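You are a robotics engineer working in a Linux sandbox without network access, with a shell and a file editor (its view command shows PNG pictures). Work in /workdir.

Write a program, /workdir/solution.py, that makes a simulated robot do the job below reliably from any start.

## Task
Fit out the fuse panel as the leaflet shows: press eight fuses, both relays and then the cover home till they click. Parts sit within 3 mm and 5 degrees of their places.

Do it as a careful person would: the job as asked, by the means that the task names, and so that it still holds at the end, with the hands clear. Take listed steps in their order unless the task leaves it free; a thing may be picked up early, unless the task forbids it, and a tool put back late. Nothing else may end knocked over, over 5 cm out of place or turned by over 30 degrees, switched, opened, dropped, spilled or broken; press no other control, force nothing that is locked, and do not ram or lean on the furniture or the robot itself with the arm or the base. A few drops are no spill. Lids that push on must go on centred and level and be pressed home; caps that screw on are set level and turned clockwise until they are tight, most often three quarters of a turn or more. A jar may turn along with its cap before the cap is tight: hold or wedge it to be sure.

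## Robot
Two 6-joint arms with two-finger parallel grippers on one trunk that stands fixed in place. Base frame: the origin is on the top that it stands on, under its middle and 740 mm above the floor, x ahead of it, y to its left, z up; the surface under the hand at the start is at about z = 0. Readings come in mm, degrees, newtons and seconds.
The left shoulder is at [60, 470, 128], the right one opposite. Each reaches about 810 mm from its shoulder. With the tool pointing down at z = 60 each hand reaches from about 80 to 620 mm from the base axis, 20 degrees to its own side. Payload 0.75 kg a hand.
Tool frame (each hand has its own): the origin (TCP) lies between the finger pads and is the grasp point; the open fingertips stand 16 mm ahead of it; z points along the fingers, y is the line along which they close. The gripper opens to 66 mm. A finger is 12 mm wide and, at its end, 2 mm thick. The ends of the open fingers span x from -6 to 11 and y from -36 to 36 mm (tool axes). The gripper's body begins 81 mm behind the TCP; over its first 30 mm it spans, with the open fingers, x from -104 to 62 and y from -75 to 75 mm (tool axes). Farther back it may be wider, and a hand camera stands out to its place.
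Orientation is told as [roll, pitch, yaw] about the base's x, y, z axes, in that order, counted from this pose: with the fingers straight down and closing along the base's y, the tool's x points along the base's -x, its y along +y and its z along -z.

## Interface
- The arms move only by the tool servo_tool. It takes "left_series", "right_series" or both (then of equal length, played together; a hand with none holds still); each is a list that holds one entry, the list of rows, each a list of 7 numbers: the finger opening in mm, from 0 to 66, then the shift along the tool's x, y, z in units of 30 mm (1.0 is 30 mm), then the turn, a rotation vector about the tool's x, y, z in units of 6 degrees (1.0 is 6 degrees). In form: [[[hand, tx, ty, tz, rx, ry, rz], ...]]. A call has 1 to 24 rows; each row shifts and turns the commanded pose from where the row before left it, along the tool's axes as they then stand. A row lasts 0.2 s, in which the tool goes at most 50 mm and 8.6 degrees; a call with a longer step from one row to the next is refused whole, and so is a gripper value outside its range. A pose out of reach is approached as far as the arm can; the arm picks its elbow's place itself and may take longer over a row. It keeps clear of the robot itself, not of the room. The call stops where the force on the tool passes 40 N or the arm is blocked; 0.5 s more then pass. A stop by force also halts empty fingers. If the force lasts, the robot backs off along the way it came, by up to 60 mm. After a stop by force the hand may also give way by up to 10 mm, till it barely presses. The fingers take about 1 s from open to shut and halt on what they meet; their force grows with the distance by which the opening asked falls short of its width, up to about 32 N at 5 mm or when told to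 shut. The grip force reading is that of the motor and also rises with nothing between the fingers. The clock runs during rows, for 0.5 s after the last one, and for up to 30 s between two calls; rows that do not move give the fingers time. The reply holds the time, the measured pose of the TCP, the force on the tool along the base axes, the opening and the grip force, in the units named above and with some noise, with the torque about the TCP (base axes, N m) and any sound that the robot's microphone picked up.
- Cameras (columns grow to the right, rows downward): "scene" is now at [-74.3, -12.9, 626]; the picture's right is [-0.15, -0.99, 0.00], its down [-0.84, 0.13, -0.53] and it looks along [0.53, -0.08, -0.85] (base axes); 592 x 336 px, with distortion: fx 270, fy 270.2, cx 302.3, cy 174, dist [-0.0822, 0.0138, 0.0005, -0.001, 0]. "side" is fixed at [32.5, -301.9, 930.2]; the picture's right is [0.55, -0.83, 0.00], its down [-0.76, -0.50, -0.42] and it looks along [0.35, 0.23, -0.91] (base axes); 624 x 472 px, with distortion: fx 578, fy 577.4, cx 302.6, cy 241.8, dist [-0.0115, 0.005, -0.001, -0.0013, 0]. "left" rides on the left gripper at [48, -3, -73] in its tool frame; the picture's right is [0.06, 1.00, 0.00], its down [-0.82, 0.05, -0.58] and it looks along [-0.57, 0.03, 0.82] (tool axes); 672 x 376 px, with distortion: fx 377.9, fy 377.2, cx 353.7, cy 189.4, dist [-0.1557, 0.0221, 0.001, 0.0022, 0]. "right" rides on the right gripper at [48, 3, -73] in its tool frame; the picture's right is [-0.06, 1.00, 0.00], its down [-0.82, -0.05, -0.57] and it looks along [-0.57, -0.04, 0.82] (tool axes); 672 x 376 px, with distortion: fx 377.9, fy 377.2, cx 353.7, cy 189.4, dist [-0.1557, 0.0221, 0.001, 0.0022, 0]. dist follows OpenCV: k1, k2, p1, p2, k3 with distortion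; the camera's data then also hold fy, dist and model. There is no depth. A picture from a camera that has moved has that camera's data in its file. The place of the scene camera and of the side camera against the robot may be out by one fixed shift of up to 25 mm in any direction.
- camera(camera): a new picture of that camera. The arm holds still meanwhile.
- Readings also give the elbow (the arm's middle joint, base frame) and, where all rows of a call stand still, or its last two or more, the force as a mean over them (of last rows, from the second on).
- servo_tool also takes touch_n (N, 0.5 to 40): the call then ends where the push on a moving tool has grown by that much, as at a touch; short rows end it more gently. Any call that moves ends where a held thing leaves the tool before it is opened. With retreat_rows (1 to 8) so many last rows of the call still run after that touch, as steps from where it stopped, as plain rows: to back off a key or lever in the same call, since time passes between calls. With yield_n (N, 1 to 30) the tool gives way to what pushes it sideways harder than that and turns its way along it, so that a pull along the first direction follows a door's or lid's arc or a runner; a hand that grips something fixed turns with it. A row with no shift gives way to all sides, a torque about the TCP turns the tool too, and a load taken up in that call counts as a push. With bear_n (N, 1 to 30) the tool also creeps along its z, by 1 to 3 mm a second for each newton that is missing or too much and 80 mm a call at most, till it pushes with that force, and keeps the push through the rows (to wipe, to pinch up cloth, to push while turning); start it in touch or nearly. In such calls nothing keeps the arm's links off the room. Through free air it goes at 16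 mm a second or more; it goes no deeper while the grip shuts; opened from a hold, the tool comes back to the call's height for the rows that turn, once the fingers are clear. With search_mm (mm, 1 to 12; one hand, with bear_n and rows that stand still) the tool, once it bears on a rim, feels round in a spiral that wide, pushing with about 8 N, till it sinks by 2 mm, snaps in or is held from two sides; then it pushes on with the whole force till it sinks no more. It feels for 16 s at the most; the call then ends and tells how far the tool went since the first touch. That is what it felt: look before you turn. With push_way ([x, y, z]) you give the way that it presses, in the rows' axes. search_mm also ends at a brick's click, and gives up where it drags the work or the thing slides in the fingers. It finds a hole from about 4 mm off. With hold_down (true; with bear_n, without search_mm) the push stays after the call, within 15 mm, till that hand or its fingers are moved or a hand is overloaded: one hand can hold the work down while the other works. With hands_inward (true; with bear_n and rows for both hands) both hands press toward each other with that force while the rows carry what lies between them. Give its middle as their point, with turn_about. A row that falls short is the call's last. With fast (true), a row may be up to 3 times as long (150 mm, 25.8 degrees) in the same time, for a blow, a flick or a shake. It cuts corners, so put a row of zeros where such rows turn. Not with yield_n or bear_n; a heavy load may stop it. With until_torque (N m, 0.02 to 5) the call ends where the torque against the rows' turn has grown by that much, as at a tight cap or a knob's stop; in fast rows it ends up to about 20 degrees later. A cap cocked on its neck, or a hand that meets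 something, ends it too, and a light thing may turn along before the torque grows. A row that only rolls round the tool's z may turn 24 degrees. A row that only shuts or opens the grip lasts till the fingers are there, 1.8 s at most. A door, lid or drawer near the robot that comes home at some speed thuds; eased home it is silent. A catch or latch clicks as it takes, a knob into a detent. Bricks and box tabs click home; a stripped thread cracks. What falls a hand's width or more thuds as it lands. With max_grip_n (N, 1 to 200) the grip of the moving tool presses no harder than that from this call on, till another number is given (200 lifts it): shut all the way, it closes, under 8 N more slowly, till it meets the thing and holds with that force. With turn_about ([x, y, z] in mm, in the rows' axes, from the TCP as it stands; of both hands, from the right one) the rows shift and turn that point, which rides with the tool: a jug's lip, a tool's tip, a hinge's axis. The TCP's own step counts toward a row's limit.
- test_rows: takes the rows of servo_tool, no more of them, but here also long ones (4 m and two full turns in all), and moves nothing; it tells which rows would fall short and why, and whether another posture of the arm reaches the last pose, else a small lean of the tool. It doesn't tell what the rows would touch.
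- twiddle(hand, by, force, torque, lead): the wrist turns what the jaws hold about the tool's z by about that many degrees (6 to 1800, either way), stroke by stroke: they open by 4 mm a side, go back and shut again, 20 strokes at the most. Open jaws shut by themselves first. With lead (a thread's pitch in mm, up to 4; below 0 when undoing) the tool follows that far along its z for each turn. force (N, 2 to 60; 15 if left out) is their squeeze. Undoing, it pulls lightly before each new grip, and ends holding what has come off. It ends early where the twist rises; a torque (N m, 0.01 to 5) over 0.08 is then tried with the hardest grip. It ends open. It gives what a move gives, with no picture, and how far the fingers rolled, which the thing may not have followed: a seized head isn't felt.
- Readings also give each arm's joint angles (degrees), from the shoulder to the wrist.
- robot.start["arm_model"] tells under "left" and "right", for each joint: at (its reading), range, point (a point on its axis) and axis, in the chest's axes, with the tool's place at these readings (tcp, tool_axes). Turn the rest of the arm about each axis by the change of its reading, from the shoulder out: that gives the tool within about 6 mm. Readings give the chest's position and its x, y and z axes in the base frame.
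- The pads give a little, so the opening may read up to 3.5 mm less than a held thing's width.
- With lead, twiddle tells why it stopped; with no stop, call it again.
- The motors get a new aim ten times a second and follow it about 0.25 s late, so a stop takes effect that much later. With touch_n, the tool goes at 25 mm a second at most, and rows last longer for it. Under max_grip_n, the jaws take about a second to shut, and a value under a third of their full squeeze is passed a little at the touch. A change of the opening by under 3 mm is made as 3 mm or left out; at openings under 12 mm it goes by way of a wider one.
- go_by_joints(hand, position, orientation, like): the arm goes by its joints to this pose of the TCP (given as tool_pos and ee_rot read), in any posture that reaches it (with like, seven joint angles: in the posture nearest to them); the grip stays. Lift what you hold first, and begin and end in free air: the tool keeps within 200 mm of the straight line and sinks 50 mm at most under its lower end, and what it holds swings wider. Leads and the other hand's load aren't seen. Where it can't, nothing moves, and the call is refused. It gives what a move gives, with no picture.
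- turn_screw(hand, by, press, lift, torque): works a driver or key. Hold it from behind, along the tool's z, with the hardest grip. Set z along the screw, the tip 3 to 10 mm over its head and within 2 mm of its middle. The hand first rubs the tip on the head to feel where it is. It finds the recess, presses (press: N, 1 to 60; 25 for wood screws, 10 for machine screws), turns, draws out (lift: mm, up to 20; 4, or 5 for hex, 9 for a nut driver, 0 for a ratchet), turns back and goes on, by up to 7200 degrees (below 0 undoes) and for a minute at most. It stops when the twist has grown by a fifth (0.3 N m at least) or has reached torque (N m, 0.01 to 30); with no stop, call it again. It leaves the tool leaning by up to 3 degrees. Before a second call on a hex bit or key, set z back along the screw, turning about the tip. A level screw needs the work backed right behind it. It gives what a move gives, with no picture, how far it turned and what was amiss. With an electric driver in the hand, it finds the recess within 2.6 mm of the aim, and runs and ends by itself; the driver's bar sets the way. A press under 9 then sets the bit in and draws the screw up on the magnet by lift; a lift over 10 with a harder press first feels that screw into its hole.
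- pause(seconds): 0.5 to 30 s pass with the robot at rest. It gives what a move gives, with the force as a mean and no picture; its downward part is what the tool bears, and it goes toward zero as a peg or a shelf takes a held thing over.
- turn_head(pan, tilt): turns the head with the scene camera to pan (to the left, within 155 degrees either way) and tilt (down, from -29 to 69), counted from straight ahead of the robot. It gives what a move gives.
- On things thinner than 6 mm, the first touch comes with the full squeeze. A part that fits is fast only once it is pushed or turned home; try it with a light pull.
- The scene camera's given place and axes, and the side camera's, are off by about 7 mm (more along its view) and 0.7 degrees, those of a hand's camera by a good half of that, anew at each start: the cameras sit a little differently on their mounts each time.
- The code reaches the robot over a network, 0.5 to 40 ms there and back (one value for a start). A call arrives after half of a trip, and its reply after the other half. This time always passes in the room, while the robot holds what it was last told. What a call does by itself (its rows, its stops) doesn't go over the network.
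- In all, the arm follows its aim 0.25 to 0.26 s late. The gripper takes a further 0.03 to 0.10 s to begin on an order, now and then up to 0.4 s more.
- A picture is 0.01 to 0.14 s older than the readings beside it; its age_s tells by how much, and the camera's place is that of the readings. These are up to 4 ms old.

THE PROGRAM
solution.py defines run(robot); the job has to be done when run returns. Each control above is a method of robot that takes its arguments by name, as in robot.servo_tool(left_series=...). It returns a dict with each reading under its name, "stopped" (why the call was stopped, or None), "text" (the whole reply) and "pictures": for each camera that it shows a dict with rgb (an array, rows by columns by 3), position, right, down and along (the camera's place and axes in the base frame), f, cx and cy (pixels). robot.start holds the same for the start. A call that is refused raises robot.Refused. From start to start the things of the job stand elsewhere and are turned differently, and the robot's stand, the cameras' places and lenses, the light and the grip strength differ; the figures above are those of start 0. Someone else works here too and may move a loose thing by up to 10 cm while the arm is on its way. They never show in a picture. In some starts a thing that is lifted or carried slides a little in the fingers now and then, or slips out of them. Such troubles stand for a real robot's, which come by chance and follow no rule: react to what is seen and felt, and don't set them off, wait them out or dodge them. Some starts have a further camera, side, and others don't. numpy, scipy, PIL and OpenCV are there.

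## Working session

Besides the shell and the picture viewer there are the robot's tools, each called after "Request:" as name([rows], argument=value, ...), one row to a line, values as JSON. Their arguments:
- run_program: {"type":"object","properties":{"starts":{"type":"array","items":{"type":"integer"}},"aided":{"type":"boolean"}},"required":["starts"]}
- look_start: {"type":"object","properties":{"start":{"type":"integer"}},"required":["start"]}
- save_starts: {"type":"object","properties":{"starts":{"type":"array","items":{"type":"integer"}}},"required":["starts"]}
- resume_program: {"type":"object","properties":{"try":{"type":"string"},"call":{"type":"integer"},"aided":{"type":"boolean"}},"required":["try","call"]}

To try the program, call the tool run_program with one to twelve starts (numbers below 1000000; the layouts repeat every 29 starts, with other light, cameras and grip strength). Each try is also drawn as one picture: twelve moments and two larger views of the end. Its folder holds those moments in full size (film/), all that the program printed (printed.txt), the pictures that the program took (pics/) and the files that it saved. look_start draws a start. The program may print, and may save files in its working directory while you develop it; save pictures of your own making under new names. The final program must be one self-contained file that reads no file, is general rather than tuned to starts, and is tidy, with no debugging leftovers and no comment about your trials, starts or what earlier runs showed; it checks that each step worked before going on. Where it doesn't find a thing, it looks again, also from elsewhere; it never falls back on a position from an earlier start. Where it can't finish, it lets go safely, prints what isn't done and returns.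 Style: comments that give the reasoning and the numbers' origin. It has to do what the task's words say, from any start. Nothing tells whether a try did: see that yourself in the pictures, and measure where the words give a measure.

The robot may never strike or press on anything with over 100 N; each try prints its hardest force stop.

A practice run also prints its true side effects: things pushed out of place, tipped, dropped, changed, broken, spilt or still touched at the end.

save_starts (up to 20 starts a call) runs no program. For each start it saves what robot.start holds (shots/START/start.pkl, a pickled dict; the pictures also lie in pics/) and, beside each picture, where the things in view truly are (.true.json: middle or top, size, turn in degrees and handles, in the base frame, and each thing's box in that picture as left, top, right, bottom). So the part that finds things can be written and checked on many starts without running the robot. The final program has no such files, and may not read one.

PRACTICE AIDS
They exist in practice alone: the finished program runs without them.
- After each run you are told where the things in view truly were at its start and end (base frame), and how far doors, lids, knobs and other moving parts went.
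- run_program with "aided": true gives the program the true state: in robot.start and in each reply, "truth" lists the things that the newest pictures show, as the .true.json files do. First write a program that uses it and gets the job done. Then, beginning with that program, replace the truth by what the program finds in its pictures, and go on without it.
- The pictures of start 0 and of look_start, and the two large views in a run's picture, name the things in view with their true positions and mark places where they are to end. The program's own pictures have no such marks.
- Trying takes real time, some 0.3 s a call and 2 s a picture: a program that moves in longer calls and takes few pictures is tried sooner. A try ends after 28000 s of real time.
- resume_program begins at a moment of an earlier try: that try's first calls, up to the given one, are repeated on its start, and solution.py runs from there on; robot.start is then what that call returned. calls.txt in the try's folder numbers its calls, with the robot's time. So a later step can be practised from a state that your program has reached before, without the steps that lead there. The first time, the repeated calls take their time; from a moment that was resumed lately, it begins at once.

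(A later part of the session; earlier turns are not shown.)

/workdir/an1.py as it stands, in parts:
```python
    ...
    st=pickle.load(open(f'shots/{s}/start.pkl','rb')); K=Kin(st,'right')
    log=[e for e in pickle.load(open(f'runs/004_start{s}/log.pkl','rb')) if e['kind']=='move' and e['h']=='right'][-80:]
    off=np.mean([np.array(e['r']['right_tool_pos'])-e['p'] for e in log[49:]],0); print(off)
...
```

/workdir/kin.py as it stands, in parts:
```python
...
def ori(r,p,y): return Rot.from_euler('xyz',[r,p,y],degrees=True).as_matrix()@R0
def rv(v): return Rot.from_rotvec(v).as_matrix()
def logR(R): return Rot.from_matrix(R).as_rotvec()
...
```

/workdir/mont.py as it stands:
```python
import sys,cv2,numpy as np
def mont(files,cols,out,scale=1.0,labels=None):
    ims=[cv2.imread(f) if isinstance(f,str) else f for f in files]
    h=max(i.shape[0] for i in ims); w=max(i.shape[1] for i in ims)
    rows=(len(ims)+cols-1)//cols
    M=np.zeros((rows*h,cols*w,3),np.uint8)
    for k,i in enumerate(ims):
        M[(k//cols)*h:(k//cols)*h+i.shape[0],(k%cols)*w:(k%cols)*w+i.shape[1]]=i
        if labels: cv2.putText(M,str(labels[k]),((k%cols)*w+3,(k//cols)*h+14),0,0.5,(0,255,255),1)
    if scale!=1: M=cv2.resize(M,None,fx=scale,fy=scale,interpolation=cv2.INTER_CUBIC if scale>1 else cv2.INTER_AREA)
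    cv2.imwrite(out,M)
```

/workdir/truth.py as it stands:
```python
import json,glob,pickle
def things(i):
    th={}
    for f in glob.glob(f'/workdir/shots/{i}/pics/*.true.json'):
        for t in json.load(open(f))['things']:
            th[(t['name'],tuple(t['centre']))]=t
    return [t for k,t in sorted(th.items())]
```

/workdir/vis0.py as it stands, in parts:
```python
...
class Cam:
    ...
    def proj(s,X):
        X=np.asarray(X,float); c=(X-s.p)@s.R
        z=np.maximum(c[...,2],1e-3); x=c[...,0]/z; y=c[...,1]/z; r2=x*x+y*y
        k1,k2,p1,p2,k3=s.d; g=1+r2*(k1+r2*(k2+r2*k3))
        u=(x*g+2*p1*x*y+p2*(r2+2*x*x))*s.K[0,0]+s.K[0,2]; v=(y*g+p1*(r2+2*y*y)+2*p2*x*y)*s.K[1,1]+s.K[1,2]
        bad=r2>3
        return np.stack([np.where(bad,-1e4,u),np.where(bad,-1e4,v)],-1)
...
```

View /workdir/v/a.png

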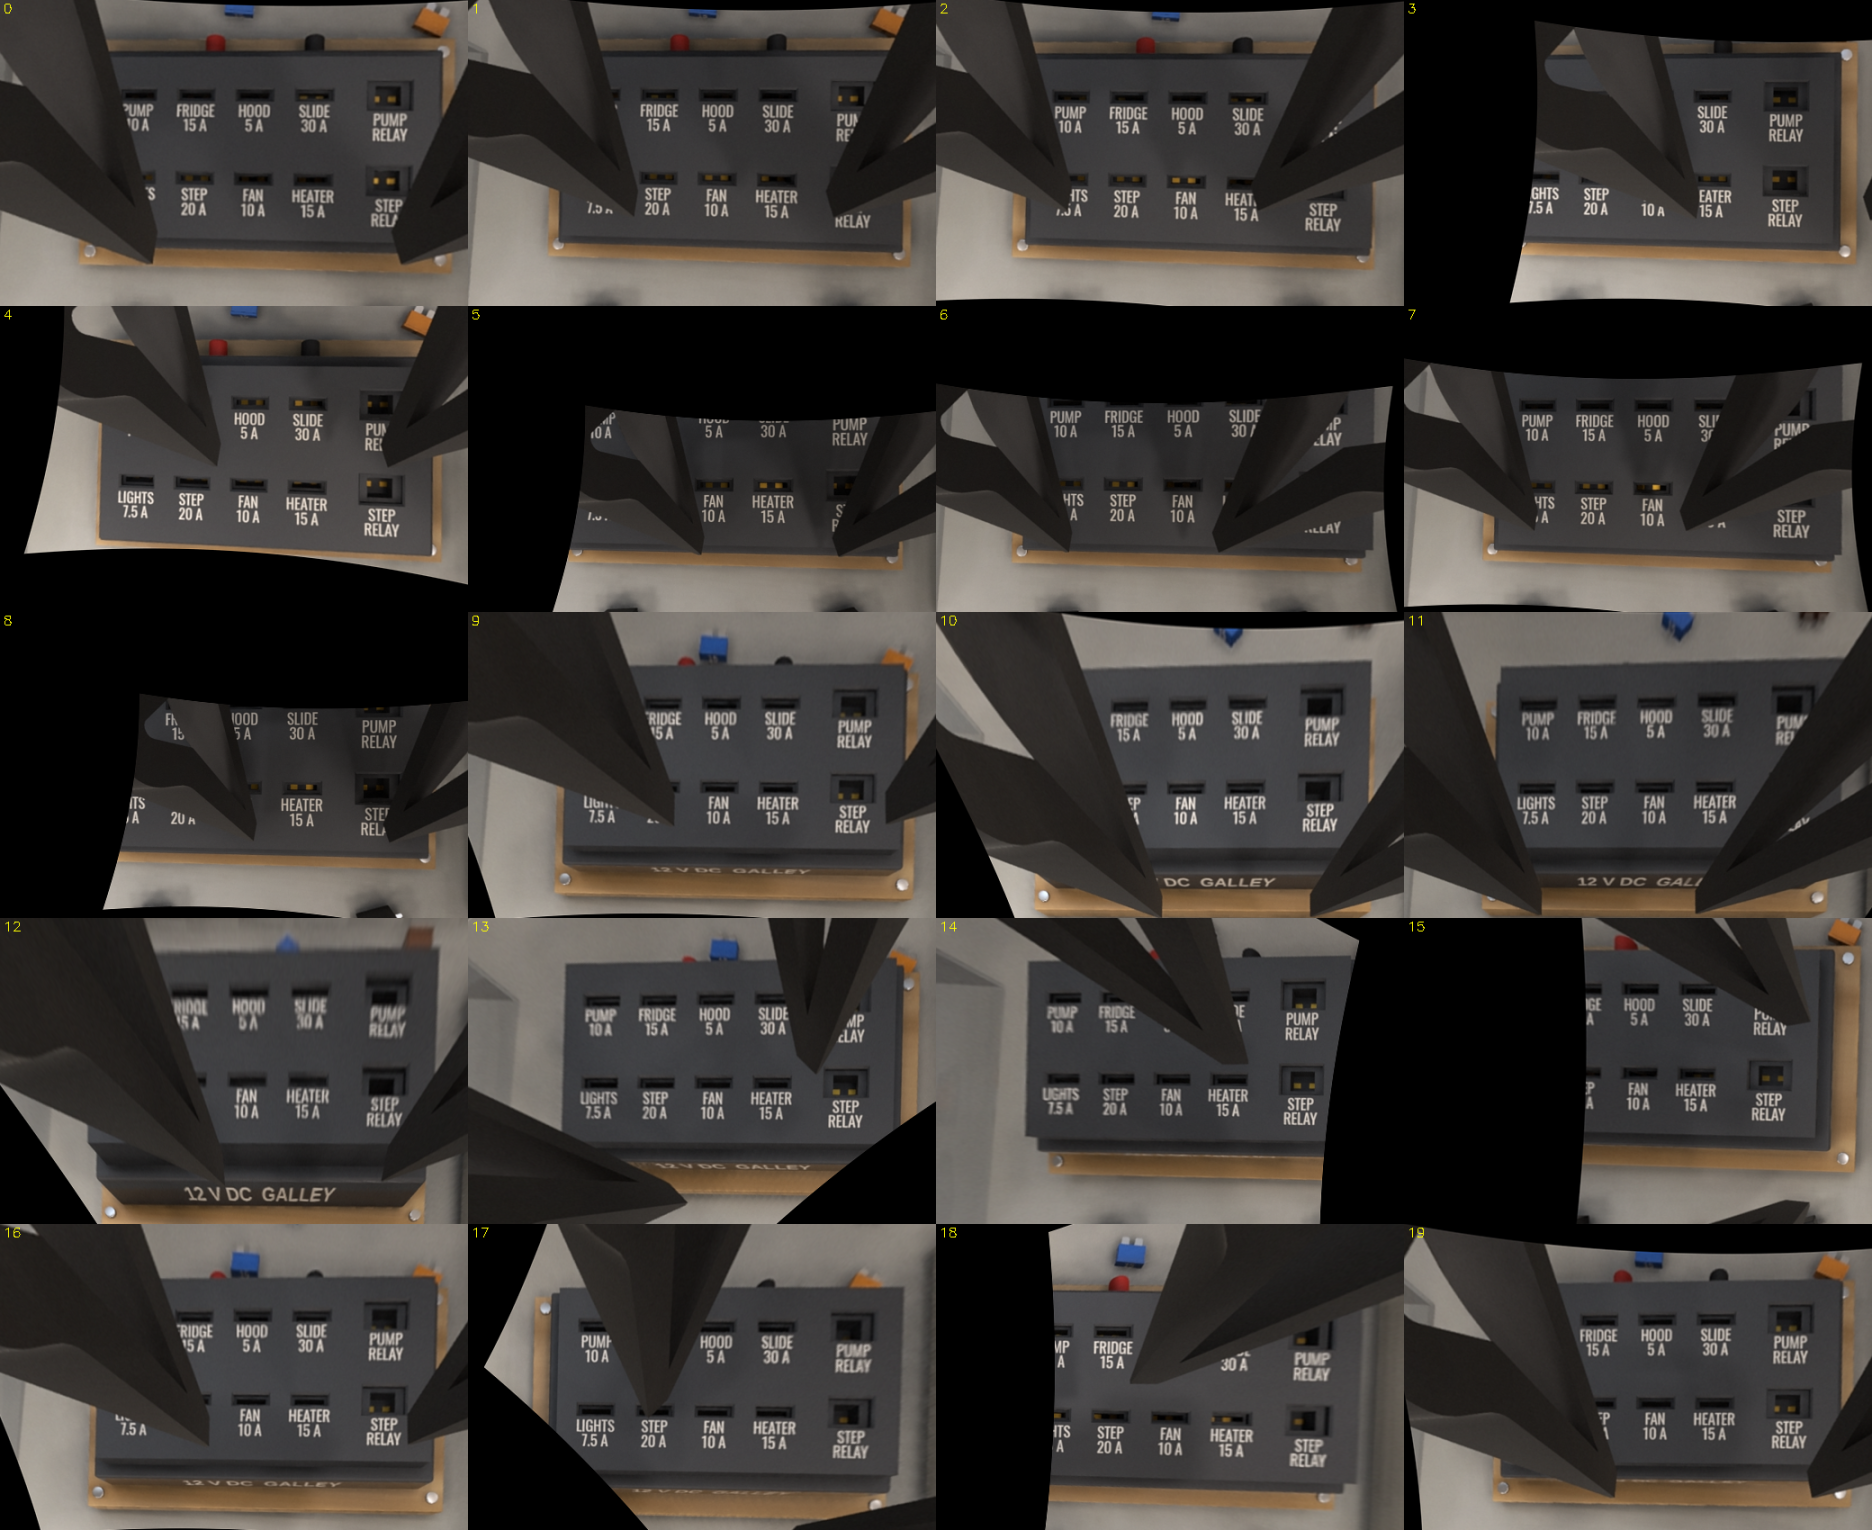

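```bash
cd /workdir; cat > ba.py <<'E'
from vis0 import *
from scipy.optimize import least_squares
import copy
cams=[];meta=[]
for s in (1,2,4):
    log=pickle.load(open(f'runs/004_start{s}/log.pkl','rb'))
    P=[e for e in log if e['kind']=='pic']
    for k,e in enumerate(P): cams.append(Cam(e['pic'])); meta.append((s,k,e['st']))
read=copy.deepcopy(cams)
Z=38; res=4; X1,Y1,H,W=440,70,680,1040
def gray(c): return cv2.cvtColor(c.rgb,cv2.COLOR_RGB2GRAY).astype(np.float32)
G=[gray(c) for c in cams]
def rect(i): return cams[i].rect(X1,Y1,H,W,res,Z,G[i])
# word centres from view 13 (montage px *res/(2*0.9))
ref=np.maximum(rect(13),0)
words=[(603-468,1015-918),(660-468,1015-918),(716-468,1014-918),(602-468,1029-918),(659-468,1029-918),(715-468,1028-918),(599-468,1099-918),(657-468,1099-918),(713-468,1099-918),(771-468,1099-918),(599-468,1113-918),(657-468,1113-918),(713-468,1113-918),(771-468,1113-918),(846-468,1107-918),(846-468,1122-918)]
uv=np.array(words)/1.8*res
L=np.c_[X1-uv[:,1]/res,Y1-uv[:,0]/res,np.full(len(uv),Z)]
def patch(img,X,hw=44,hh=18):
    u=(Y1-X[1])*res; v=(X1-X[0])*res
    return cv2.getRectSubPix(img,(2*hw+1,2*hh+1),(float(u),float(v)))
def match(img,T,X,rad):
    hh,hw=T.shape[0]//2,T.shape[1]//2
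    S=patch(img,X,hw+rad,hh+rad); r=cv2.matchTemplate(S,T,cv2.TM_CCOEFF_NORMED)
    _,m,_,(a,b)=cv2.minMaxLoc(r)
    if a in(0,2*rad) or b in (0,2*rad): return 0,None
    da=(r[b,a+1]-r[b,a-1])/(2*(2*r[b,a]-r[b,a+1]-r[b,a-1])); db=(r[b+1,a]-r[b-1,a])/(2*(2*r[b,a]-r[b+1,a]-r[b-1,a]))
    return m,X-np.array([b+db-rad,a+da-rad,0])/res
def pnp(c,X,uv):
    def f(x):
        d=copy.copy(c); d.p=c.p+x[:3]; d.R=rv(x[3:])@c.R; return (d.proj(X)-uv).ravel()
    r=least_squares(f,np.zeros(6),loss='soft_l1',x_scale=[1,1,1,.01,.01,.01]); c.p=c.p+r.x[:3]; c.R=rv(r.x[3:])@c.R; return np.sqrt(np.mean(r.fun**2))
ok=[]
for it in range(6):
    obs=[]
    for i,c in enumerate(cams):
        img=rect(i)
        if it==0:
            # coarse shift
            hp=lambda a: np.clip(a-cv2.GaussianBlur(a,(0,0),12),0,60)*(cv2.GaussianBlur(a,(0,0),12)<110)
            t=cv2.GaussianBlur(hp(ref),(0,0),4)[180:480,240:900]
            r=cv2.matchTemplate(cv2.GaussianBlur(hp(img),(0,0),4)[130:530,190:950],t,cv2.TM_CCORR); _,m,_,(a,b)=cv2.minMaxLoc(r)
            c.p=c.p+np.array([b-50,a-50,0])/res; img=rect(i)
        o=[]
        for j,X in enumerate(L):
            m,Xm=match(img,patch(ref,X),X,20 if it<2 else 8)
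            if m>(0.6 if it<2 else 0.85): o.append((j,c.proj(Xm)))
        if len(o)>=6:
            e=pnp(c,L[[j for j,_ in o]],np.array([u for _,u in o]))
            if e<2: obs.append((i,o))
    print(it,len(obs),np.mean([len(o) for _,o in obs]))
    if it>=1:
        n=len(obs); m=len(L)
        from scipy.sparse import lil_matrix
        def f(x):
            LL=L+np.c_[x[:2*m].reshape(m,2),np.zeros(m)]; out=[]
            for k,(i,o) in enumerate(obs):
                d=copy.copy(cams[i]); y=x[2*m+6*k:2*m+6*k+6]; d.p=d.p+y[:3]; d.R=rv(y[3:]/100)@d.R
                out.append((d.proj(LL[[j for j,_ in o]])-np.array([u for _,u in o])).ravel())
            return np.concatenate(out+[x[:2*m]*0.02])
        N=len(f(np.zeros(2*m+6*n))); S=lil_matrix((N,2*m+6*n)); r0=0
        for k,(i,o) in enumerate(obs):
            for j,_ in o: S[r0:r0+2,2*j:2*j+2]=1; S[r0:r0+2,2*m+6*k:2*m+6*k+6]=1; r0+=2
        for j in range(2*m): S[r0+j,j]=1
        from scipy.optimize._numdiff import approx_derivative
        x=np.zeros(2*m+6*n)
        for _ in range(5):
            J=approx_derivative(f,x,sparsity=S,abs_step=1e-4).toarray(); r=f(x); w=1/np.sqrt(1+(r/0.3)**2)
            x-=np.linalg.solve(J.T@(J*w[:,None]),J.T@(r*w))
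        print(' rms',np.sqrt(np.mean(f(x)**2)),np.median(np.abs(f(x))))
        L=L+np.c_[x[:2*m].reshape(m,2),np.zeros(m)]
        for k,(i,o) in enumerate(obs):
            y=x[2*m+6*k:2*m+6*k+6]; cams[i].p=cams[i].p+y[:3]; cams[i].R=rv(y[3:]/100)@cams[i].R
    # mosaic
    stack=[]
    for i,o in obs:
        c=cams[i]; mask=np.full(G[i].shape,1,np.float32)
        cv2.fillPoly(mask,[np.array([[0,180],[220,105],[235,150],[165,376],[0,376]]),np.array([[672,160],[490,90],[482,140],[570,376],[672,376]])],0)
        mask=cv2.erode(mask,np.ones((15,15),np.uint8),borderValue=0)
        mk=c.rect(X1,Y1,H,W,res,Z,mask)>0.99; a=rect(i); a=a/np.median(a[200:460,240:900][mk[200:460,240:900]])*55; a[~mk]=np.nan; stack.append(a)
    ref=np.nan_to_num(np.nanmedian(np.array(stack),0)).astype(np.float32)
    if it==1:
        b=L[2].copy()
        L=np.vstack([L,L[2]+L[9]-L[8],L[5]+L[9]-L[8],L[2]+L[14]-L[8],L[2]+L[15]-L[8]])
cv2.imwrite('v/a.png',np.clip(ref*1.5,0,255).astype(np.uint8))
pickle.dump((cams,read,meta,L,obs),open('v/ba.pkl','wb'))
print(L)
E
time python3 ba.py 2>&1 | grep -v Warn
```

```text
  ref=np.nan_to_num(np.nanmedian(np.array(stack),0)).astype(np.float32)
0 73 8.931506849315069
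1 74 10.378378378378379
 rms 0.043693681383037954 0.02239848271642586
2 74 13.135135135135135
 rms 0.028509583278655284 0.01161569703896248
3 74 13.135135135135135
 rms 0.028197305215381642 0.011382475928058966
4 74 13.135135135135135
 rms 0.028229312062172572 0.011399271850805803
5 74 13.135135135135135
 rms 0.0282519342684024 0.01142768820807305
[[ 386.55   -4.19   38.  ]
 [ 385.93  -36.56   38.  ]
 [ 386.23  -67.94   38.  ]
 [ 378.64   -3.61   38.  ]
 [ 378.11  -36.07   38.  ]
 [ 378.44  -67.46   38.  ]
 [ 339.72   -2.48   38.  ]
 [ 339.45  -35.42   38.  ]
 [ 339.31  -66.78   38.  ]
 [ 339.35  -98.67   38.  ]
 [ 331.91   -2.66   38.  ]
 [ 331.75  -35.57   38.  ]
 [ 331.63  -66.9    38.  ]
 [ 331.68  -98.74   38.  ]
 [ 334.97 -139.33   38.  ]
 [ 326.87 -139.27   38.  ]
 [ 386.26  -99.83   38.  ]
 [ 378.46  -99.35   38.  ]
 [ 381.84 -140.51   38.  ]
 [ 373.76 -140.46   38.  ]]
real	1m11.340s
user	1m4.322s
sys	0m13.842s
```

View /workdir/v/a.png

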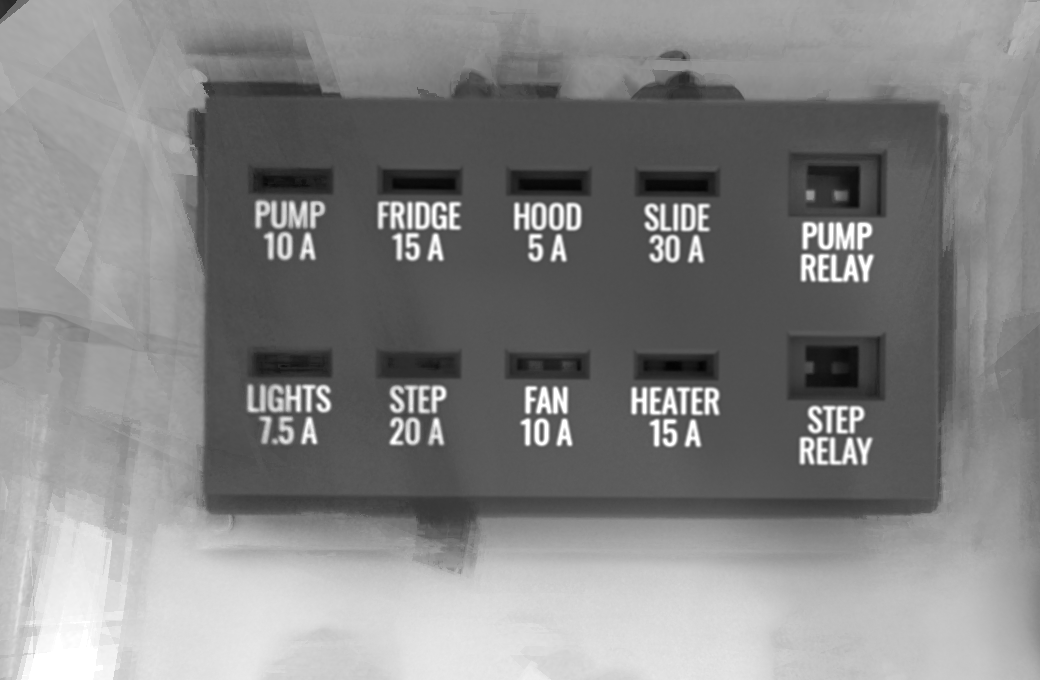

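```bash
cd /workdir; cat > ba2.py <<'E'
from vis0 import *
import warnings; warnings.simplefilter('ignore')
cams,read,meta,L,obs=pickle.load(open('v/ba.pkl','rb'))
def fmask(c):
    mask=np.full(c.rgb.shape[:2],1,np.float32)
    cv2.fillPoly(mask,[np.array([[0,180],[220,105],[235,150],[165,376],[0,376]]),np.array([[672,160],[490,90],[482,140],[570,376],[672,376]])],0)
    return cv2.erode(mask,np.ones((15,15),np.uint8),borderValue=0)
def mosaic(idx,x1,y1,h,w,res,z):
    st=[]
    for i in idx:
        c=cams[i]; g=cv2.cvtColor(c.rgb,cv2.COLOR_RGB2GRAY).astype(np.float32)
        a=c.rect(x1,y1,h,w,res,z,g); mk=c.rect(x1,y1,h,w,res,z,fmask(c))>0.99
        if mk.sum()<100: continue
        a=a/np.percentile(a[mk],40)*55; a[~mk]=np.nan; st.append(a)
    return np.nan_to_num(np.nanmedian(np.array(st),0)).astype(np.float32)
if __name__=='__main__':
    idx=[i for i,o in obs if meta[i][1]<20]
    M=mosaic(idx,420,25,880,1600,8,38)
    # socket outlines from gradient peaks
    S=[]
    for u,v,hw,hh in [(291,181,42,14),(420,181,42,14),(548,182,42,14),(677,183,42,14),(837,185,48,32),(290,363,42,14),(419,364,42,14),(548,365,42,14),(676,366,42,14),(837,367,48,32)]:
        u=(u-180)*2;v=(v-80)*2;hw*=2;hh*=2
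        def edge(p,c,sg):
            g=np.gradient(cv2.GaussianBlur(p[None],(0,0),1.0)[0])*sg; w=g[c-7:c+8]; k=np.argmax(w)+c-7
            return k+(g[k+1]-g[k-1])/(2*(2*g[k]-g[k+1]-g[k-1]))
        ph=M[v-hh//2:v+hh//2].mean(0); pv=M[:,u-hw//2:u+hw//2].mean(1)
        l,r,t,b=edge(ph,u-hw,-1),edge(ph,u+hw,1),edge(pv,v-hh,-1),edge(pv,v+hh,1)
        S.append([420-(t+b)/16,25-(l+r)/16,(b-t)/8,(r-l)/8])
    S=np.array(S);print(S)
    pickle.dump(S,open('v/S.pkl','wb'))
    cv2.imwrite('v/a.png',np.clip(M*2.5,0,255).astype(np.uint8))
E
python3 ba2.py
```

```text
[[ 394.87   -3.22    6.58   19.97]
 [ 394.57  -35.58    6.17   19.68]
 [ 394.32  -67.05    6.19   21.22]
 [ 394.2   -99.23    6.4    21.12]
 [ 393.58 -139.22   15.42   24.56]
 [ 348.89   -2.89    6.13   20.17]
 [ 348.65  -34.45    6.07   21.19]
 [ 348.44  -66.74    6.1    21.17]
 [ 348.01  -98.98    5.59   21.18]
 [ 347.94 -138.96   15.83   24.62]]
```

View /workdir/v/a.png

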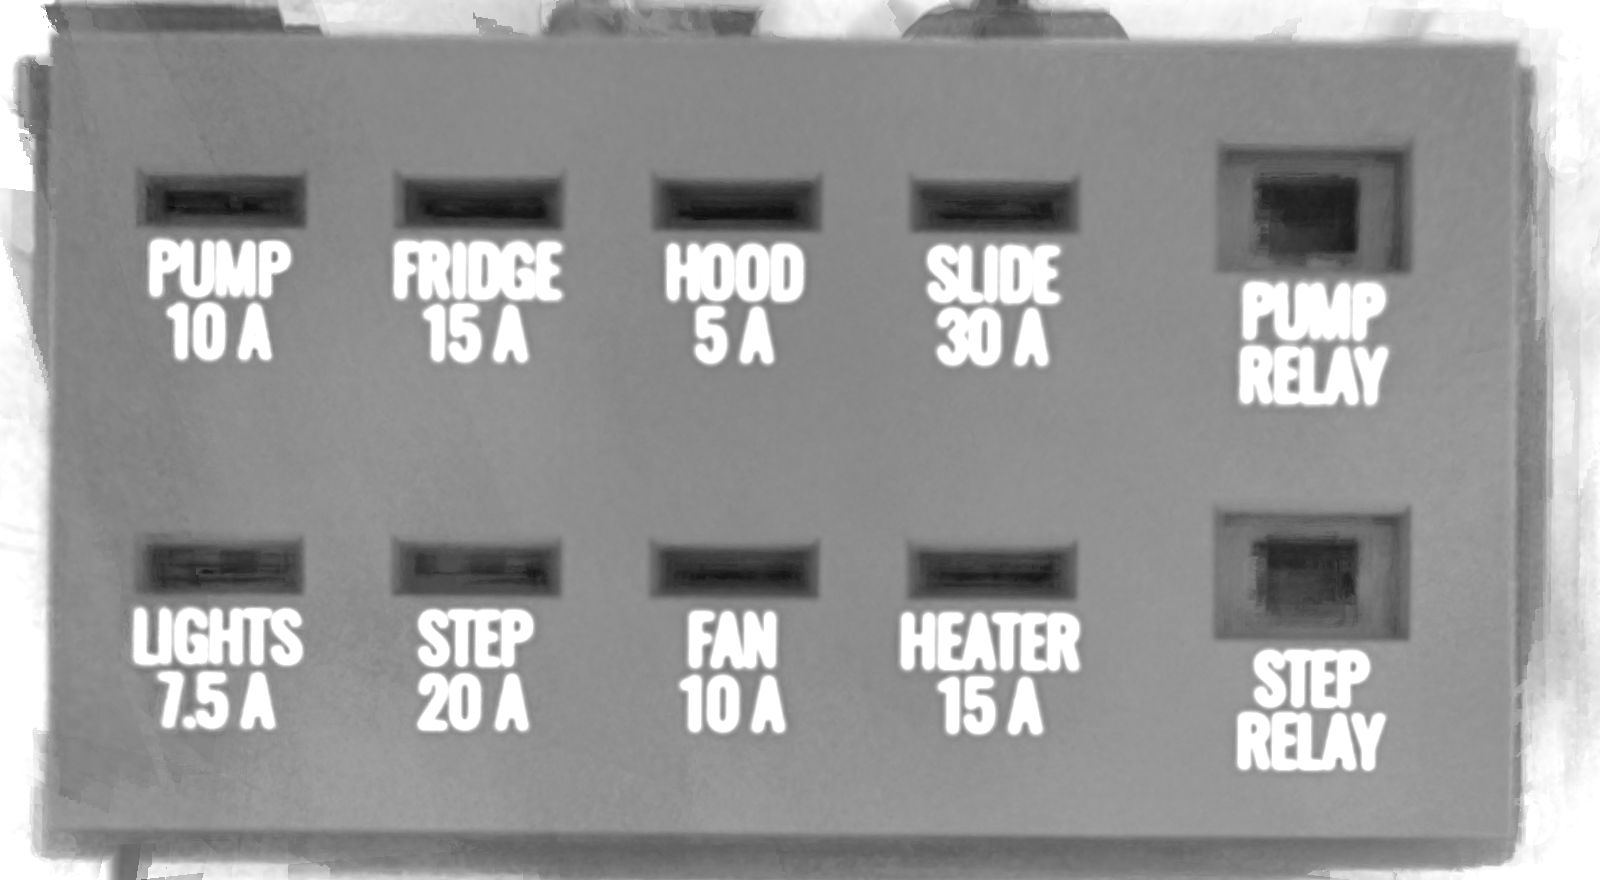

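```bash
cd /workdir; python3 -c "
from mont import *
P='runs/003_start0/pics/'
def crop(f,x,y,w,h,s,g=1):
    im=cv2.rotate(cv2.imread(f),cv2.ROTATE_180)[y:y+h,x:x+w]
    im=np.clip(im.astype(float)*g,0,255).astype(np.uint8)
    return cv2.resize(im,None,fx=s,fy=s,interpolation=cv2.INTER_CUBIC)
mont([crop(P+'023_right.png',190,225,120,90,5,3.2),crop(P+'023_right.png',40,240,120,90,5,3.2),crop(P+'021_right.png',220,195,120,90,5,3.2),crop(P+'018_right.png',260,165,90,67,6.66,3.2),crop(P+'027_right.png',240,265,120,90,5),crop(P+'037_right.png',335,160,120,90,5),crop(P+'037_right.png',230,235,160,120,3.75,1.6),crop(P+'027_right.png',390,80,120,90,5,2),crop(P+'023_right.png',520,215,120,90,5)],3,'v/a.png')
"
```

```text
(no output)
```

View /workdir/v/a.png

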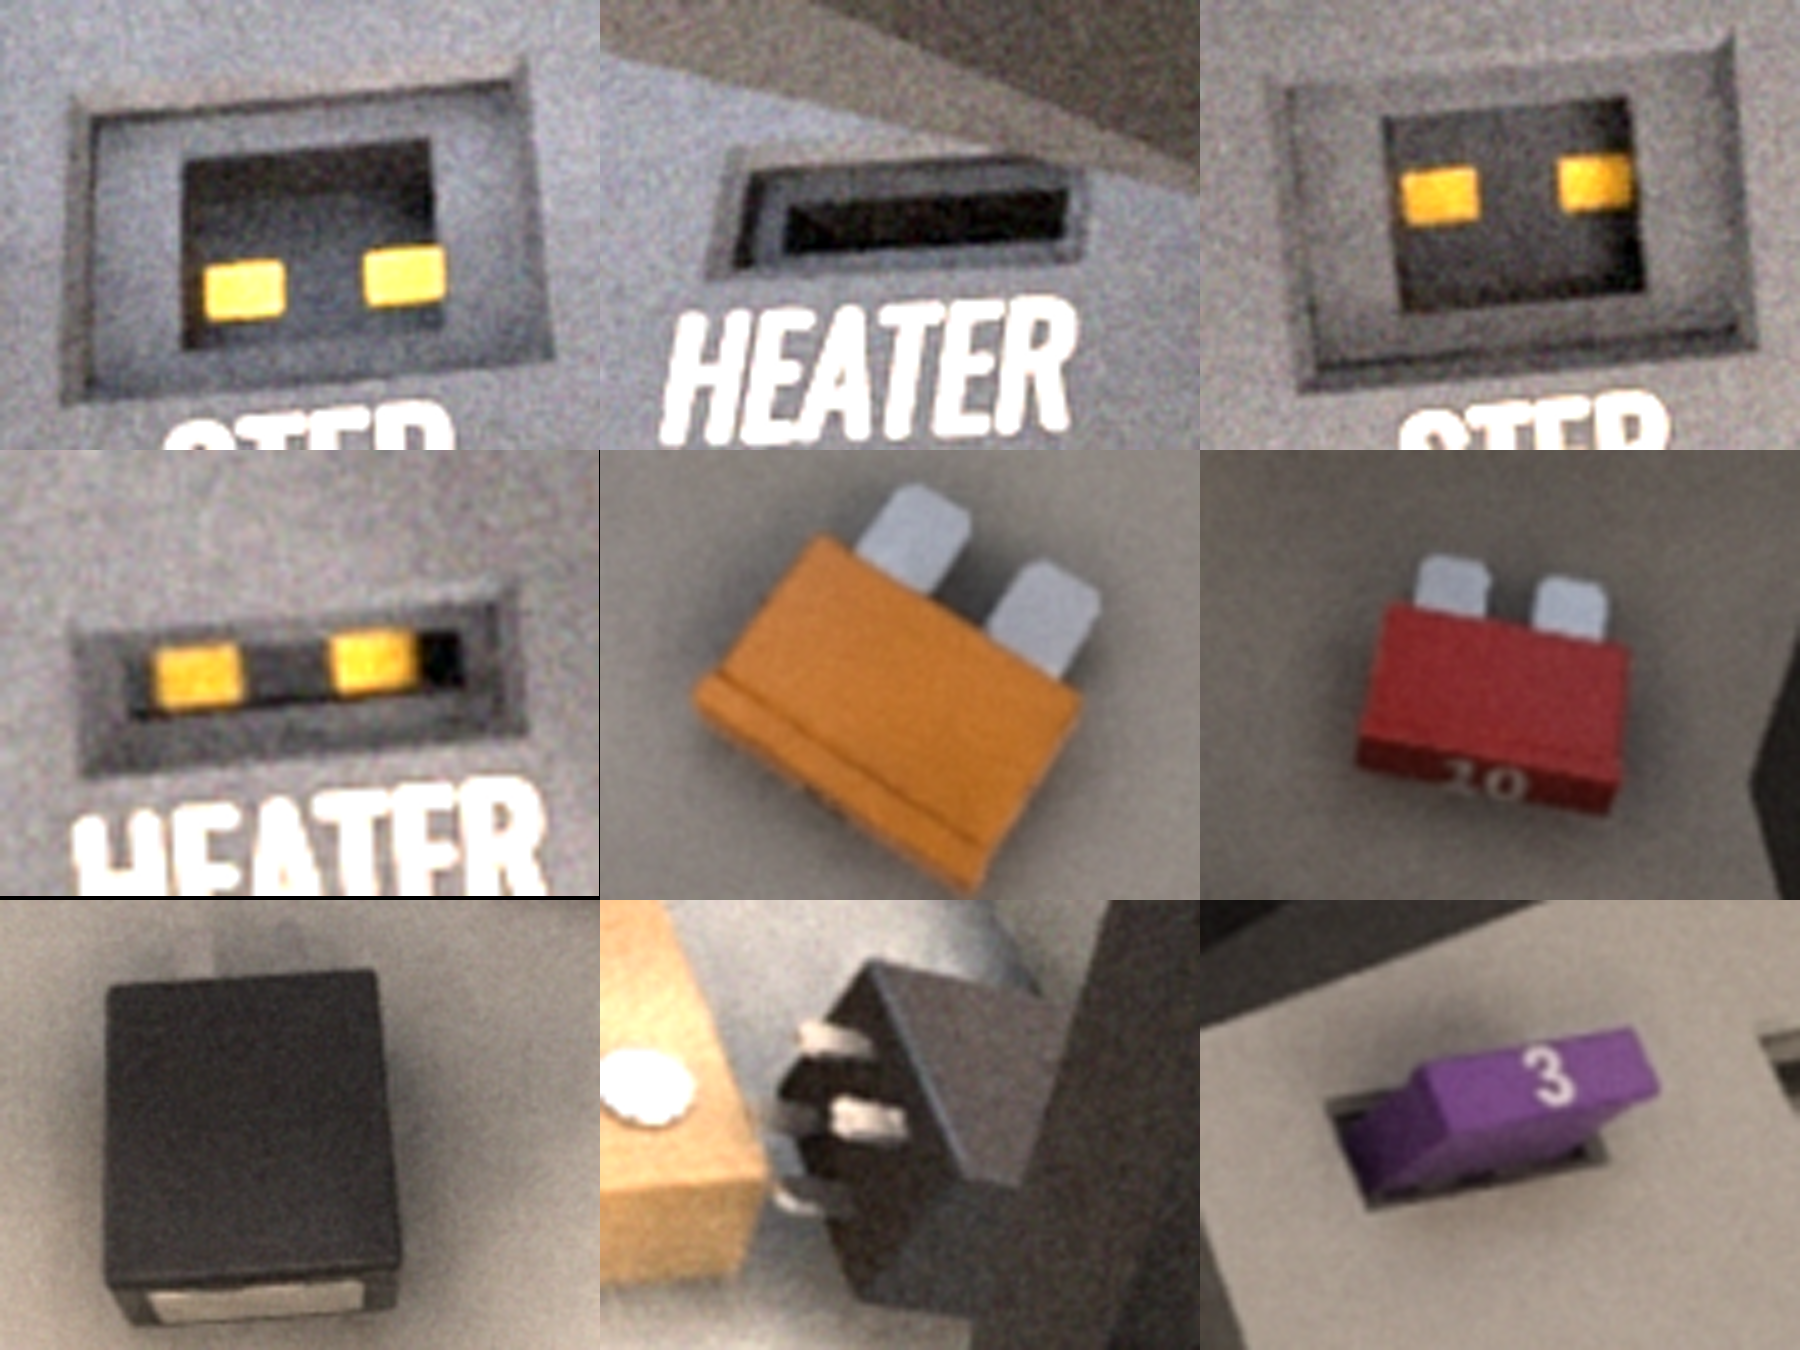

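```bash
cd /workdir; cat > ba3.py <<'E'
from ba2 import *
from truth import things
from scipy.optimize import least_squares
import copy
# triangulate coloured bodies and fit a similarity to the true places
idx=[i for i,o in obs if len(o)>=8]
HUE={'red':0,'orange':14,'yellow':24,'green':65,'blue':110,'purple':138}
A=[];B=[]
for s in (1,2,4):
    for t in things(s):
        if 'blade' not in t['name'] or t['name'].split()[0] not in HUE: continue
        c0=np.array(t['centre'],float); a=np.radians(t['yaw'])
        if t['tilt']==90: c0=c0+3.25*np.array([np.sin(a),-np.cos(a),0]); c0[2]=2.55
        else: c0[2]=23
        rays=[]
        for i in idx:
            if meta[i][0]!=s or meta[i][1]>=20: continue
            c=cams[i]; uv=c.proj(c0)
            if not(25<uv[0]<647 and 25<uv[1]<350): continue
            hsv=cv2.cvtColor(c.rgb,cv2.COLOR_RGB2HSV); dh=np.abs((hsv[...,0].astype(int)-HUE[t['name'].split()[0]]+90)%180-90)
            m=((dh<10)&(hsv[...,1]>130)&(hsv[...,2]>40)).astype(np.uint8)
            n,lab,stt,cen=cv2.connectedComponentsWithStats(m)
            for k in range(1,n):
                r=c.ray(cen[k]); r/=np.linalg.norm(r); v=c0-c.p; dist=v@r
                if np.linalg.norm(v-dist*r)<14 and stt[k,4]*(dist/378)**2>110 and fmask(c)[lab==k].min()>0 : rays.append((c.p,r,stt[k,4]*(dist/378)**2))
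        for p,r,ar in rays: A.append((p,r,c0,s,t['name'],ar))
print(len(A))
def f(x):
    out=[]
    for p,r,c0,*_ in A:
        R=rv([0,0,x[3]]); pp=R@((p-[365,-73,38])*x[4])+x[:3]; rr=R@r; v=c0-pp; out.append(v-(v@rr)*rr)
    return np.ravel(out)
r=least_squares(f,[365,-73,38,0,1],loss='soft_l1',f_scale=0.5); print(r.x,np.degrees(r.x[3]),r.x[4]-1,np.median(np.abs(r.fun)))
print('%.4f'%r.x[4])
for a,e in list(zip(A,r.fun.reshape(-1,3)))[::3]: print(a[2],a[3],a[4],round(a[5]),e)
E
python3 ba3.py
```

```text
11
[354.5  -59.42  39.62   0.     1.03] 0.11782013635273106 0.027014590974571817 0.1345557382346101
1.0270
[ 441.08 -167.58    2.55] 1 orange blade fuse 250 [-0.43 -0.28 -0.32]
[ 499.66 -210.86    2.55] 4 blue blade fuse 126 [-0.26  0.21 -0.57]
[ 473.81 -150.62    2.55] 4 orange blade fuse 193 [ 0.12 -0.06  0.16]
[490.73 -90.83   2.55] 4 red blade fuse 166 [0.02 0.16 0.01]
```

```bash
cd /workdir; cat > ba4.py <<'E'
from ba2 import *
from scipy.optimize import least_squares
idx=[i for i,o in obs if len(o)>=8]
sc=1.027; Rz=rv([0,0,np.radians(0.36)])
for c in cams: c.p=Rz@((c.p-[365.4,-73.1,38])*sc)+[355,-60,39.5]; c.R=Rz@c.R
for i in idx:
    if meta[i][0]!=1: continue
    st=meta[i][2]; Rt=ori(*st['right_ee_rot']); pt=np.array(st['right_tool_pos'])
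    dR=cams[i].R@read[i].R.T
    tcp=cams[i].p+dR@(pt-read[i].p)
    print(meta[i][:2],pt,st['right_ee_rot'],'dtcp',tcp-pt,'drot',np.degrees(logR(dR)),'in tool',np.degrees(Rt.T@logR(dR)),np.array(st['right_joint angles'])[[0,1,3,4,5,6]], len(dict(obs)[i]))
for s in (2,4):
  for i in idx:
    if meta[i][0]!=s or meta[i][1] not in (0,2,9,10,13,14,17,18,20,21,22): continue
    st=meta[i][2]; Rt=ori(*st['right_ee_rot']); pt=np.array(st['right_tool_pos'])
    dR=cams[i].R@read[i].R.T
    tcp=cams[i].p+dR@(pt-read[i].p)
    print(meta[i][:2],pt,'dtcp',tcp-pt,'drot',np.degrees(logR(dR)))
E
python3 ba4.py
```

```text
(1, 0) [329.9 -61.1 152.4] [-1.2, 35.3, -0.7] dtcp [-3.4  11.16  2.88] drot [ 2.89 -0.26  0.89] in tool [-1.84 -0.28 -2.4 ] [ 46.9  49.3  33.5  28.5 120.2  56.7] 16
(1, 1) [348.8 -60.7 113. ] [-1.1, 35.6, -0.8] dtcp [-3.07 10.97  2.78] drot [ 2.87 -0.27  0.84] in tool [-1.85 -0.28 -2.35] [ 45.5  54.4  31.7  27.5 118.2  53.8] 13
(1, 2) [349.5 -41.1 105.9] [-0.2, 34.7, -0.3] dtcp [-1.81 12.35  3.67] drot [ 2.79 -0.22  1.02] in tool [-1.71 -0.22 -2.43] [ 46.8  64.   13.7  29.9 123.9  59.1] 15
(1, 3) [ 344.8 -125.1   90.2] [-2.7, 37.2, -1.7] dtcp [-2.32 11.45  1.44] drot [ 2.7  -0.54  0.6 ] in tool [-1.8  -0.56 -2.09] [ 40.8  41.4  60.9  23.1 107.2  42.6] 11
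(1, 4) [379.8 -83.9  88. ] [-1.4, 40.3, -1.1] dtcp [-1.59 11.64  4.8 ] drot [ 3.24 -0.94  0.83] in tool [-1.95 -0.94 -2.72] [ 40.9  63.8  19.9  30.6 125.3  52.9] 14
(1, 5) [322.4 -87.1  58.5] [-3.1, 42.3, -2.2] dtcp [-2.78 11.59  1.4 ] drot [ 2.64 -0.34  0.42] in tool [-1.68 -0.35 -2.08] [ 44.4  48.9  55.5  28.2 107.6  46.2] 8
(1, 6) [326.9 -33.9  70.3] [-1.2, 40.4, -0.9] dtcp [-3.26 11.57  2.88] drot [ 2.86 -0.23  0.59] in tool [-1.8  -0.23 -2.3 ] [ 47.9  60.9  29.1  31.9 116.3  55.9] 11
(1, 7) [339.2 -33.3  72.1] [-0.5, 40.0, -0.6] dtcp [-1.26 12.98  4.58] drot [ 3.05 -0.45  0.76] in tool [-1.85 -0.44 -2.54] [ 47.   68.   14.4  33.8 122.6  59.5] 12
(1, 9) [298.5 -83.9 125.2] [-1.3, 0.9, -0.1] dtcp [-5.67 11.79  2.31] drot [ 1.88 -0.05  1.39] in tool [-1.86 -0.08 -1.41] [58.2 21.5 80.1  0.2 80.  58.2] 15
(1, 10) [268.2 -84.5  76.7] [-1.2, 0.7, 0.0] dtcp [-5.73 12.34  2.22] drot [1.78 0.07 1.23] in tool [-1.77  0.05 -1.25] [61.6 21.1 90.4  0.1 69.9 61.5] 14
(1, 11) [267.7 -37.   81.2] [-0.7, 0.4, 0.0] dtcp [-6.02 12.43  2.58] drot [1.81 0.2  1.32] in tool [-1.8   0.18 -1.33] [64.3 28.3 77.8  0.1 74.7 64.3] 16
(1, 12) [268.5 -85.   76. ] [-1.8, -24.4, 0.6] dtcp [-8.21 11.38  0.11] drot [0.91 0.68 1.43] in tool [-1.43  0.64 -0.94] [ 72.1  17.  100.7 -27.8  59.1  85.7] 12
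(1, 13) [296.7 -86.9 102.3] [-0.3, 0.7, 44.7] dtcp [-11.53   8.3    2.11] drot [ 2.18 -0.05  1.32] in tool [-1.5  -1.57 -1.33] [58.3 21.5 84.7 -0.1 74.7 13.6] 18
(1, 14) [ 297.6 -113.6   96.1] [0.8, 1.3, 89.9] dtcp [-12.66   1.28   2.24] drot [2.42 0.14 1.24] in tool [-0.12 -2.4  -1.27] [ 56.3  18.2  90.9   0.   72.4 -33.6] 16
(1, 15) [ 317.4 -146.5  102.9] [0.5, 20.5, 89.8] dtcp [-13.4    1.72   0.23] drot [2.37 0.84 1.47] in tool [-0.28 -2.35 -1.7 ] [ 56.6  25.6  80.5 -10.6  91.6 -31.8] 11
(1, 16) [298.2 -83.5 115.5] [-1.3, 0.9, -0.1] dtcp [-5.51 11.85  2.4 ] drot [ 1.82 -0.07  1.35] in tool [-1.8  -0.09 -1.37] [58.3 22.  81.3  0.1 78.3 58.3] 15
(1, 17) [298.5 -45.4 101.5] [-0.9, -0.3, -45.1] dtcp [ 1.34 10.61  2.35] drot [1.58 0.3  1.41] in tool [-0.92  1.31 -1.42] [ 60.7  28.7  73.    0.   79.2 105.8] 18
(1, 18) [316.4 -25.  101.2] [-0.5, -0.9, -89.7] dtcp [5.27 4.62 2.38] drot [1.62 0.68 1.46] in tool [ 0.65  1.61 -1.49] [ 60.1  34.7  62.9   0.   83.4 149.7] 13
(1, 19) [297.2 -84.4 115.6] [-1.4, 20.7, -0.6] dtcp [-3.84 11.82  2.68] drot [ 2.4  -0.27  1.01] in tool [-1.89 -0.29 -1.79] [51.7 30.1 70.5 15.4 93.4 51.1] 14
(1, 20) [318.1 -83.8 102.1] [-1.2, 40.2, -0.9] dtcp [-2.78 11.62  2.53] drot [ 2.86 -0.37  0.51] in tool [-1.86 -0.37 -2.23] [ 45.1  44.3  54.7  28.6 109.8  48.3] 14
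(1, 21) [326.8 -83.7 102. ] [-1.0, 40.3, -0.8] dtcp [-2.59 11.66  2.61] drot [ 2.8  -0.32  0.51] in tool [-1.81 -0.32 -2.2 ] [ 44.4  46.   51.6  28.6 111.4  48.4] 12
(1, 22) [322.6 -84.2  95.3] [-1.8, 40.8, -1.4] dtcp [-2.35 11.63  2.77] drot [ 2.83 -0.33  0.48] in tool [-1.83 -0.33 -2.21] [ 44.7  45.9  53.3  28.6 110.5  48.3] 12
(1, 23) [313.7 -84.6  92.1] [-2.3, 41.0, -1.7] dtcp [-2.54 11.87  2.54] drot [ 2.85 -0.37  0.47] in tool [-1.85 -0.38 -2.21] [ 45.3  44.6  56.5  28.6 108.9  48.2] 11
(1, 24) [317.  -82.4  99.4] [-1.3, 40.4, -0.9] dtcp [-2.84 11.46  2.17] drot [ 2.8  -0.39  0.51] in tool [-1.8  -0.39 -2.2 ] [ 45.2  44.6  54.7  28.7 109.7  48.4] 14
(1, 25) [318.6 -75.  101.5] [-1.1, 40.2, -1.0] dtcp [-2.58 11.51  2.62] drot [ 2.83 -0.29  0.5 ] in tool [-1.84 -0.28 -2.2 ] [ 45.7  46.   51.6  29.2 110.6  49.7] 13
(1, 26) [316.4 -80.3  93.4] [-1.9, 41.2, -1.3] dtcp [-2.54 11.88  2.52] drot [ 2.85 -0.38  0.46] in tool [-1.85 -0.39 -2.22] [ 45.4  45.9  53.8  29.  110.1  48.7] 13
(1, 27) [316.6 -87.9  92.3] [-2.1, 41.3, -1.4] dtcp [-2.76 11.75  2.21] drot [ 2.85 -0.42  0.43] in tool [-1.87 -0.43 -2.2 ] [ 44.8  44.6  56.4  28.6 109.3  47.6] 12
(1, 28) [318.1 -85.4  97.7] [-1.7, 40.7, -1.4] dtcp [-2.66 11.77  2.49] drot [ 2.8  -0.39  0.47] in tool [-1.82 -0.39 -2.18] [ 44.9  44.6  55.1  28.7 109.7  48.3] 12
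(1, 29) [318.  -85.5 103.2] [-2.0, 40.9, -1.6] dtcp [-2.59 11.6   2.38] drot [ 2.86 -0.38  0.49] in tool [-1.85 -0.38 -2.24] [ 44.9  44.6  54.2  28.9 110.9  48.9] 12
(1, 30) [319.3 -84.  102.6] [-1.1, 40.5, -1.0] dtcp [-2.72 11.69  2.53] drot [ 2.86 -0.43  0.5 ] in tool [-1.85 -0.42 -2.24] [ 44.9  44.6  54.2  28.8 110.2  48.5] 14
(1, 31) [318.8 -83.5  97.8] [-0.8, 40.4, -0.8] dtcp [-2.53 11.77  2.75] drot [ 2.83 -0.37  0.46] in tool [-1.86 -0.36 -2.19] [ 44.9  44.5  55.1  28.7 109.2  47.9] 12
(2, 0) [330.  -60.9 152.3] dtcp [  2.79   4.34 -10.69] drot [-2.54 -1.4  -0.42]
(2, 13) [296.6 -86.5 103.9] dtcp [ 4.05  6.3  -5.72] drot [-1.42 -1.64  0.15]
(2, 20) [318.  -84.8 103.3] dtcp [  1.69   2.76 -10.98] drot [-2.69 -1.36  0.28]
(2, 21) [326.1 -84.3 104.3] dtcp [  1.49   3.25 -10.95] drot [-2.7  -1.34  0.27]
(2, 22) [322.2 -86.5  93. ] dtcp [  1.71   2.94 -11.35] drot [-2.69 -1.31  0.31]
(4, 0) [330.2 -61.2 153.6] dtcp [3.01 0.96 6.35] drot [ 1.76 -1.21  3.59]
(4, 2) [349.2 -42.9 100.8] dtcp [2.34 1.44 6.24] drot [ 1.8  -1.15  3.5 ]
(4, 9) [295.7 -82.4 124.9] dtcp [-1.27  0.72  9.68] drot [-0.13 -1.26  4.92]
(4, 13) [295.8 -86.2 101. ] dtcp [-1.1   0.34  9.69] drot [-0.06 -1.05  5.06]
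(4, 14) [ 296.6 -113.7   94.6] dtcp [-0.01  0.1   9.71] drot [-0.1  -0.65  5.12]
(4, 17) [297.9 -46.4 101.3] dtcp [-1.6   2.23 10.  ] drot [-0.48 -1.37  4.96]
(4, 18) [316.6 -24.  101. ] dtcp [-0.87  2.88 10.16] drot [-0.71 -1.12  4.81]
(4, 20) [317.6 -83.3 101.8] dtcp [3.46 0.49 5.43] drot [ 2.01 -1.16  3.83]
(4, 21) [326.8 -83.5 102.1] dtcp [3.76 0.76 5.55] drot [ 1.99 -1.09  3.78]
(4, 22) [322.  -84.3  94.4] dtcp [3.47 0.36 5.47] drot [ 2.05 -1.05  3.78]
```

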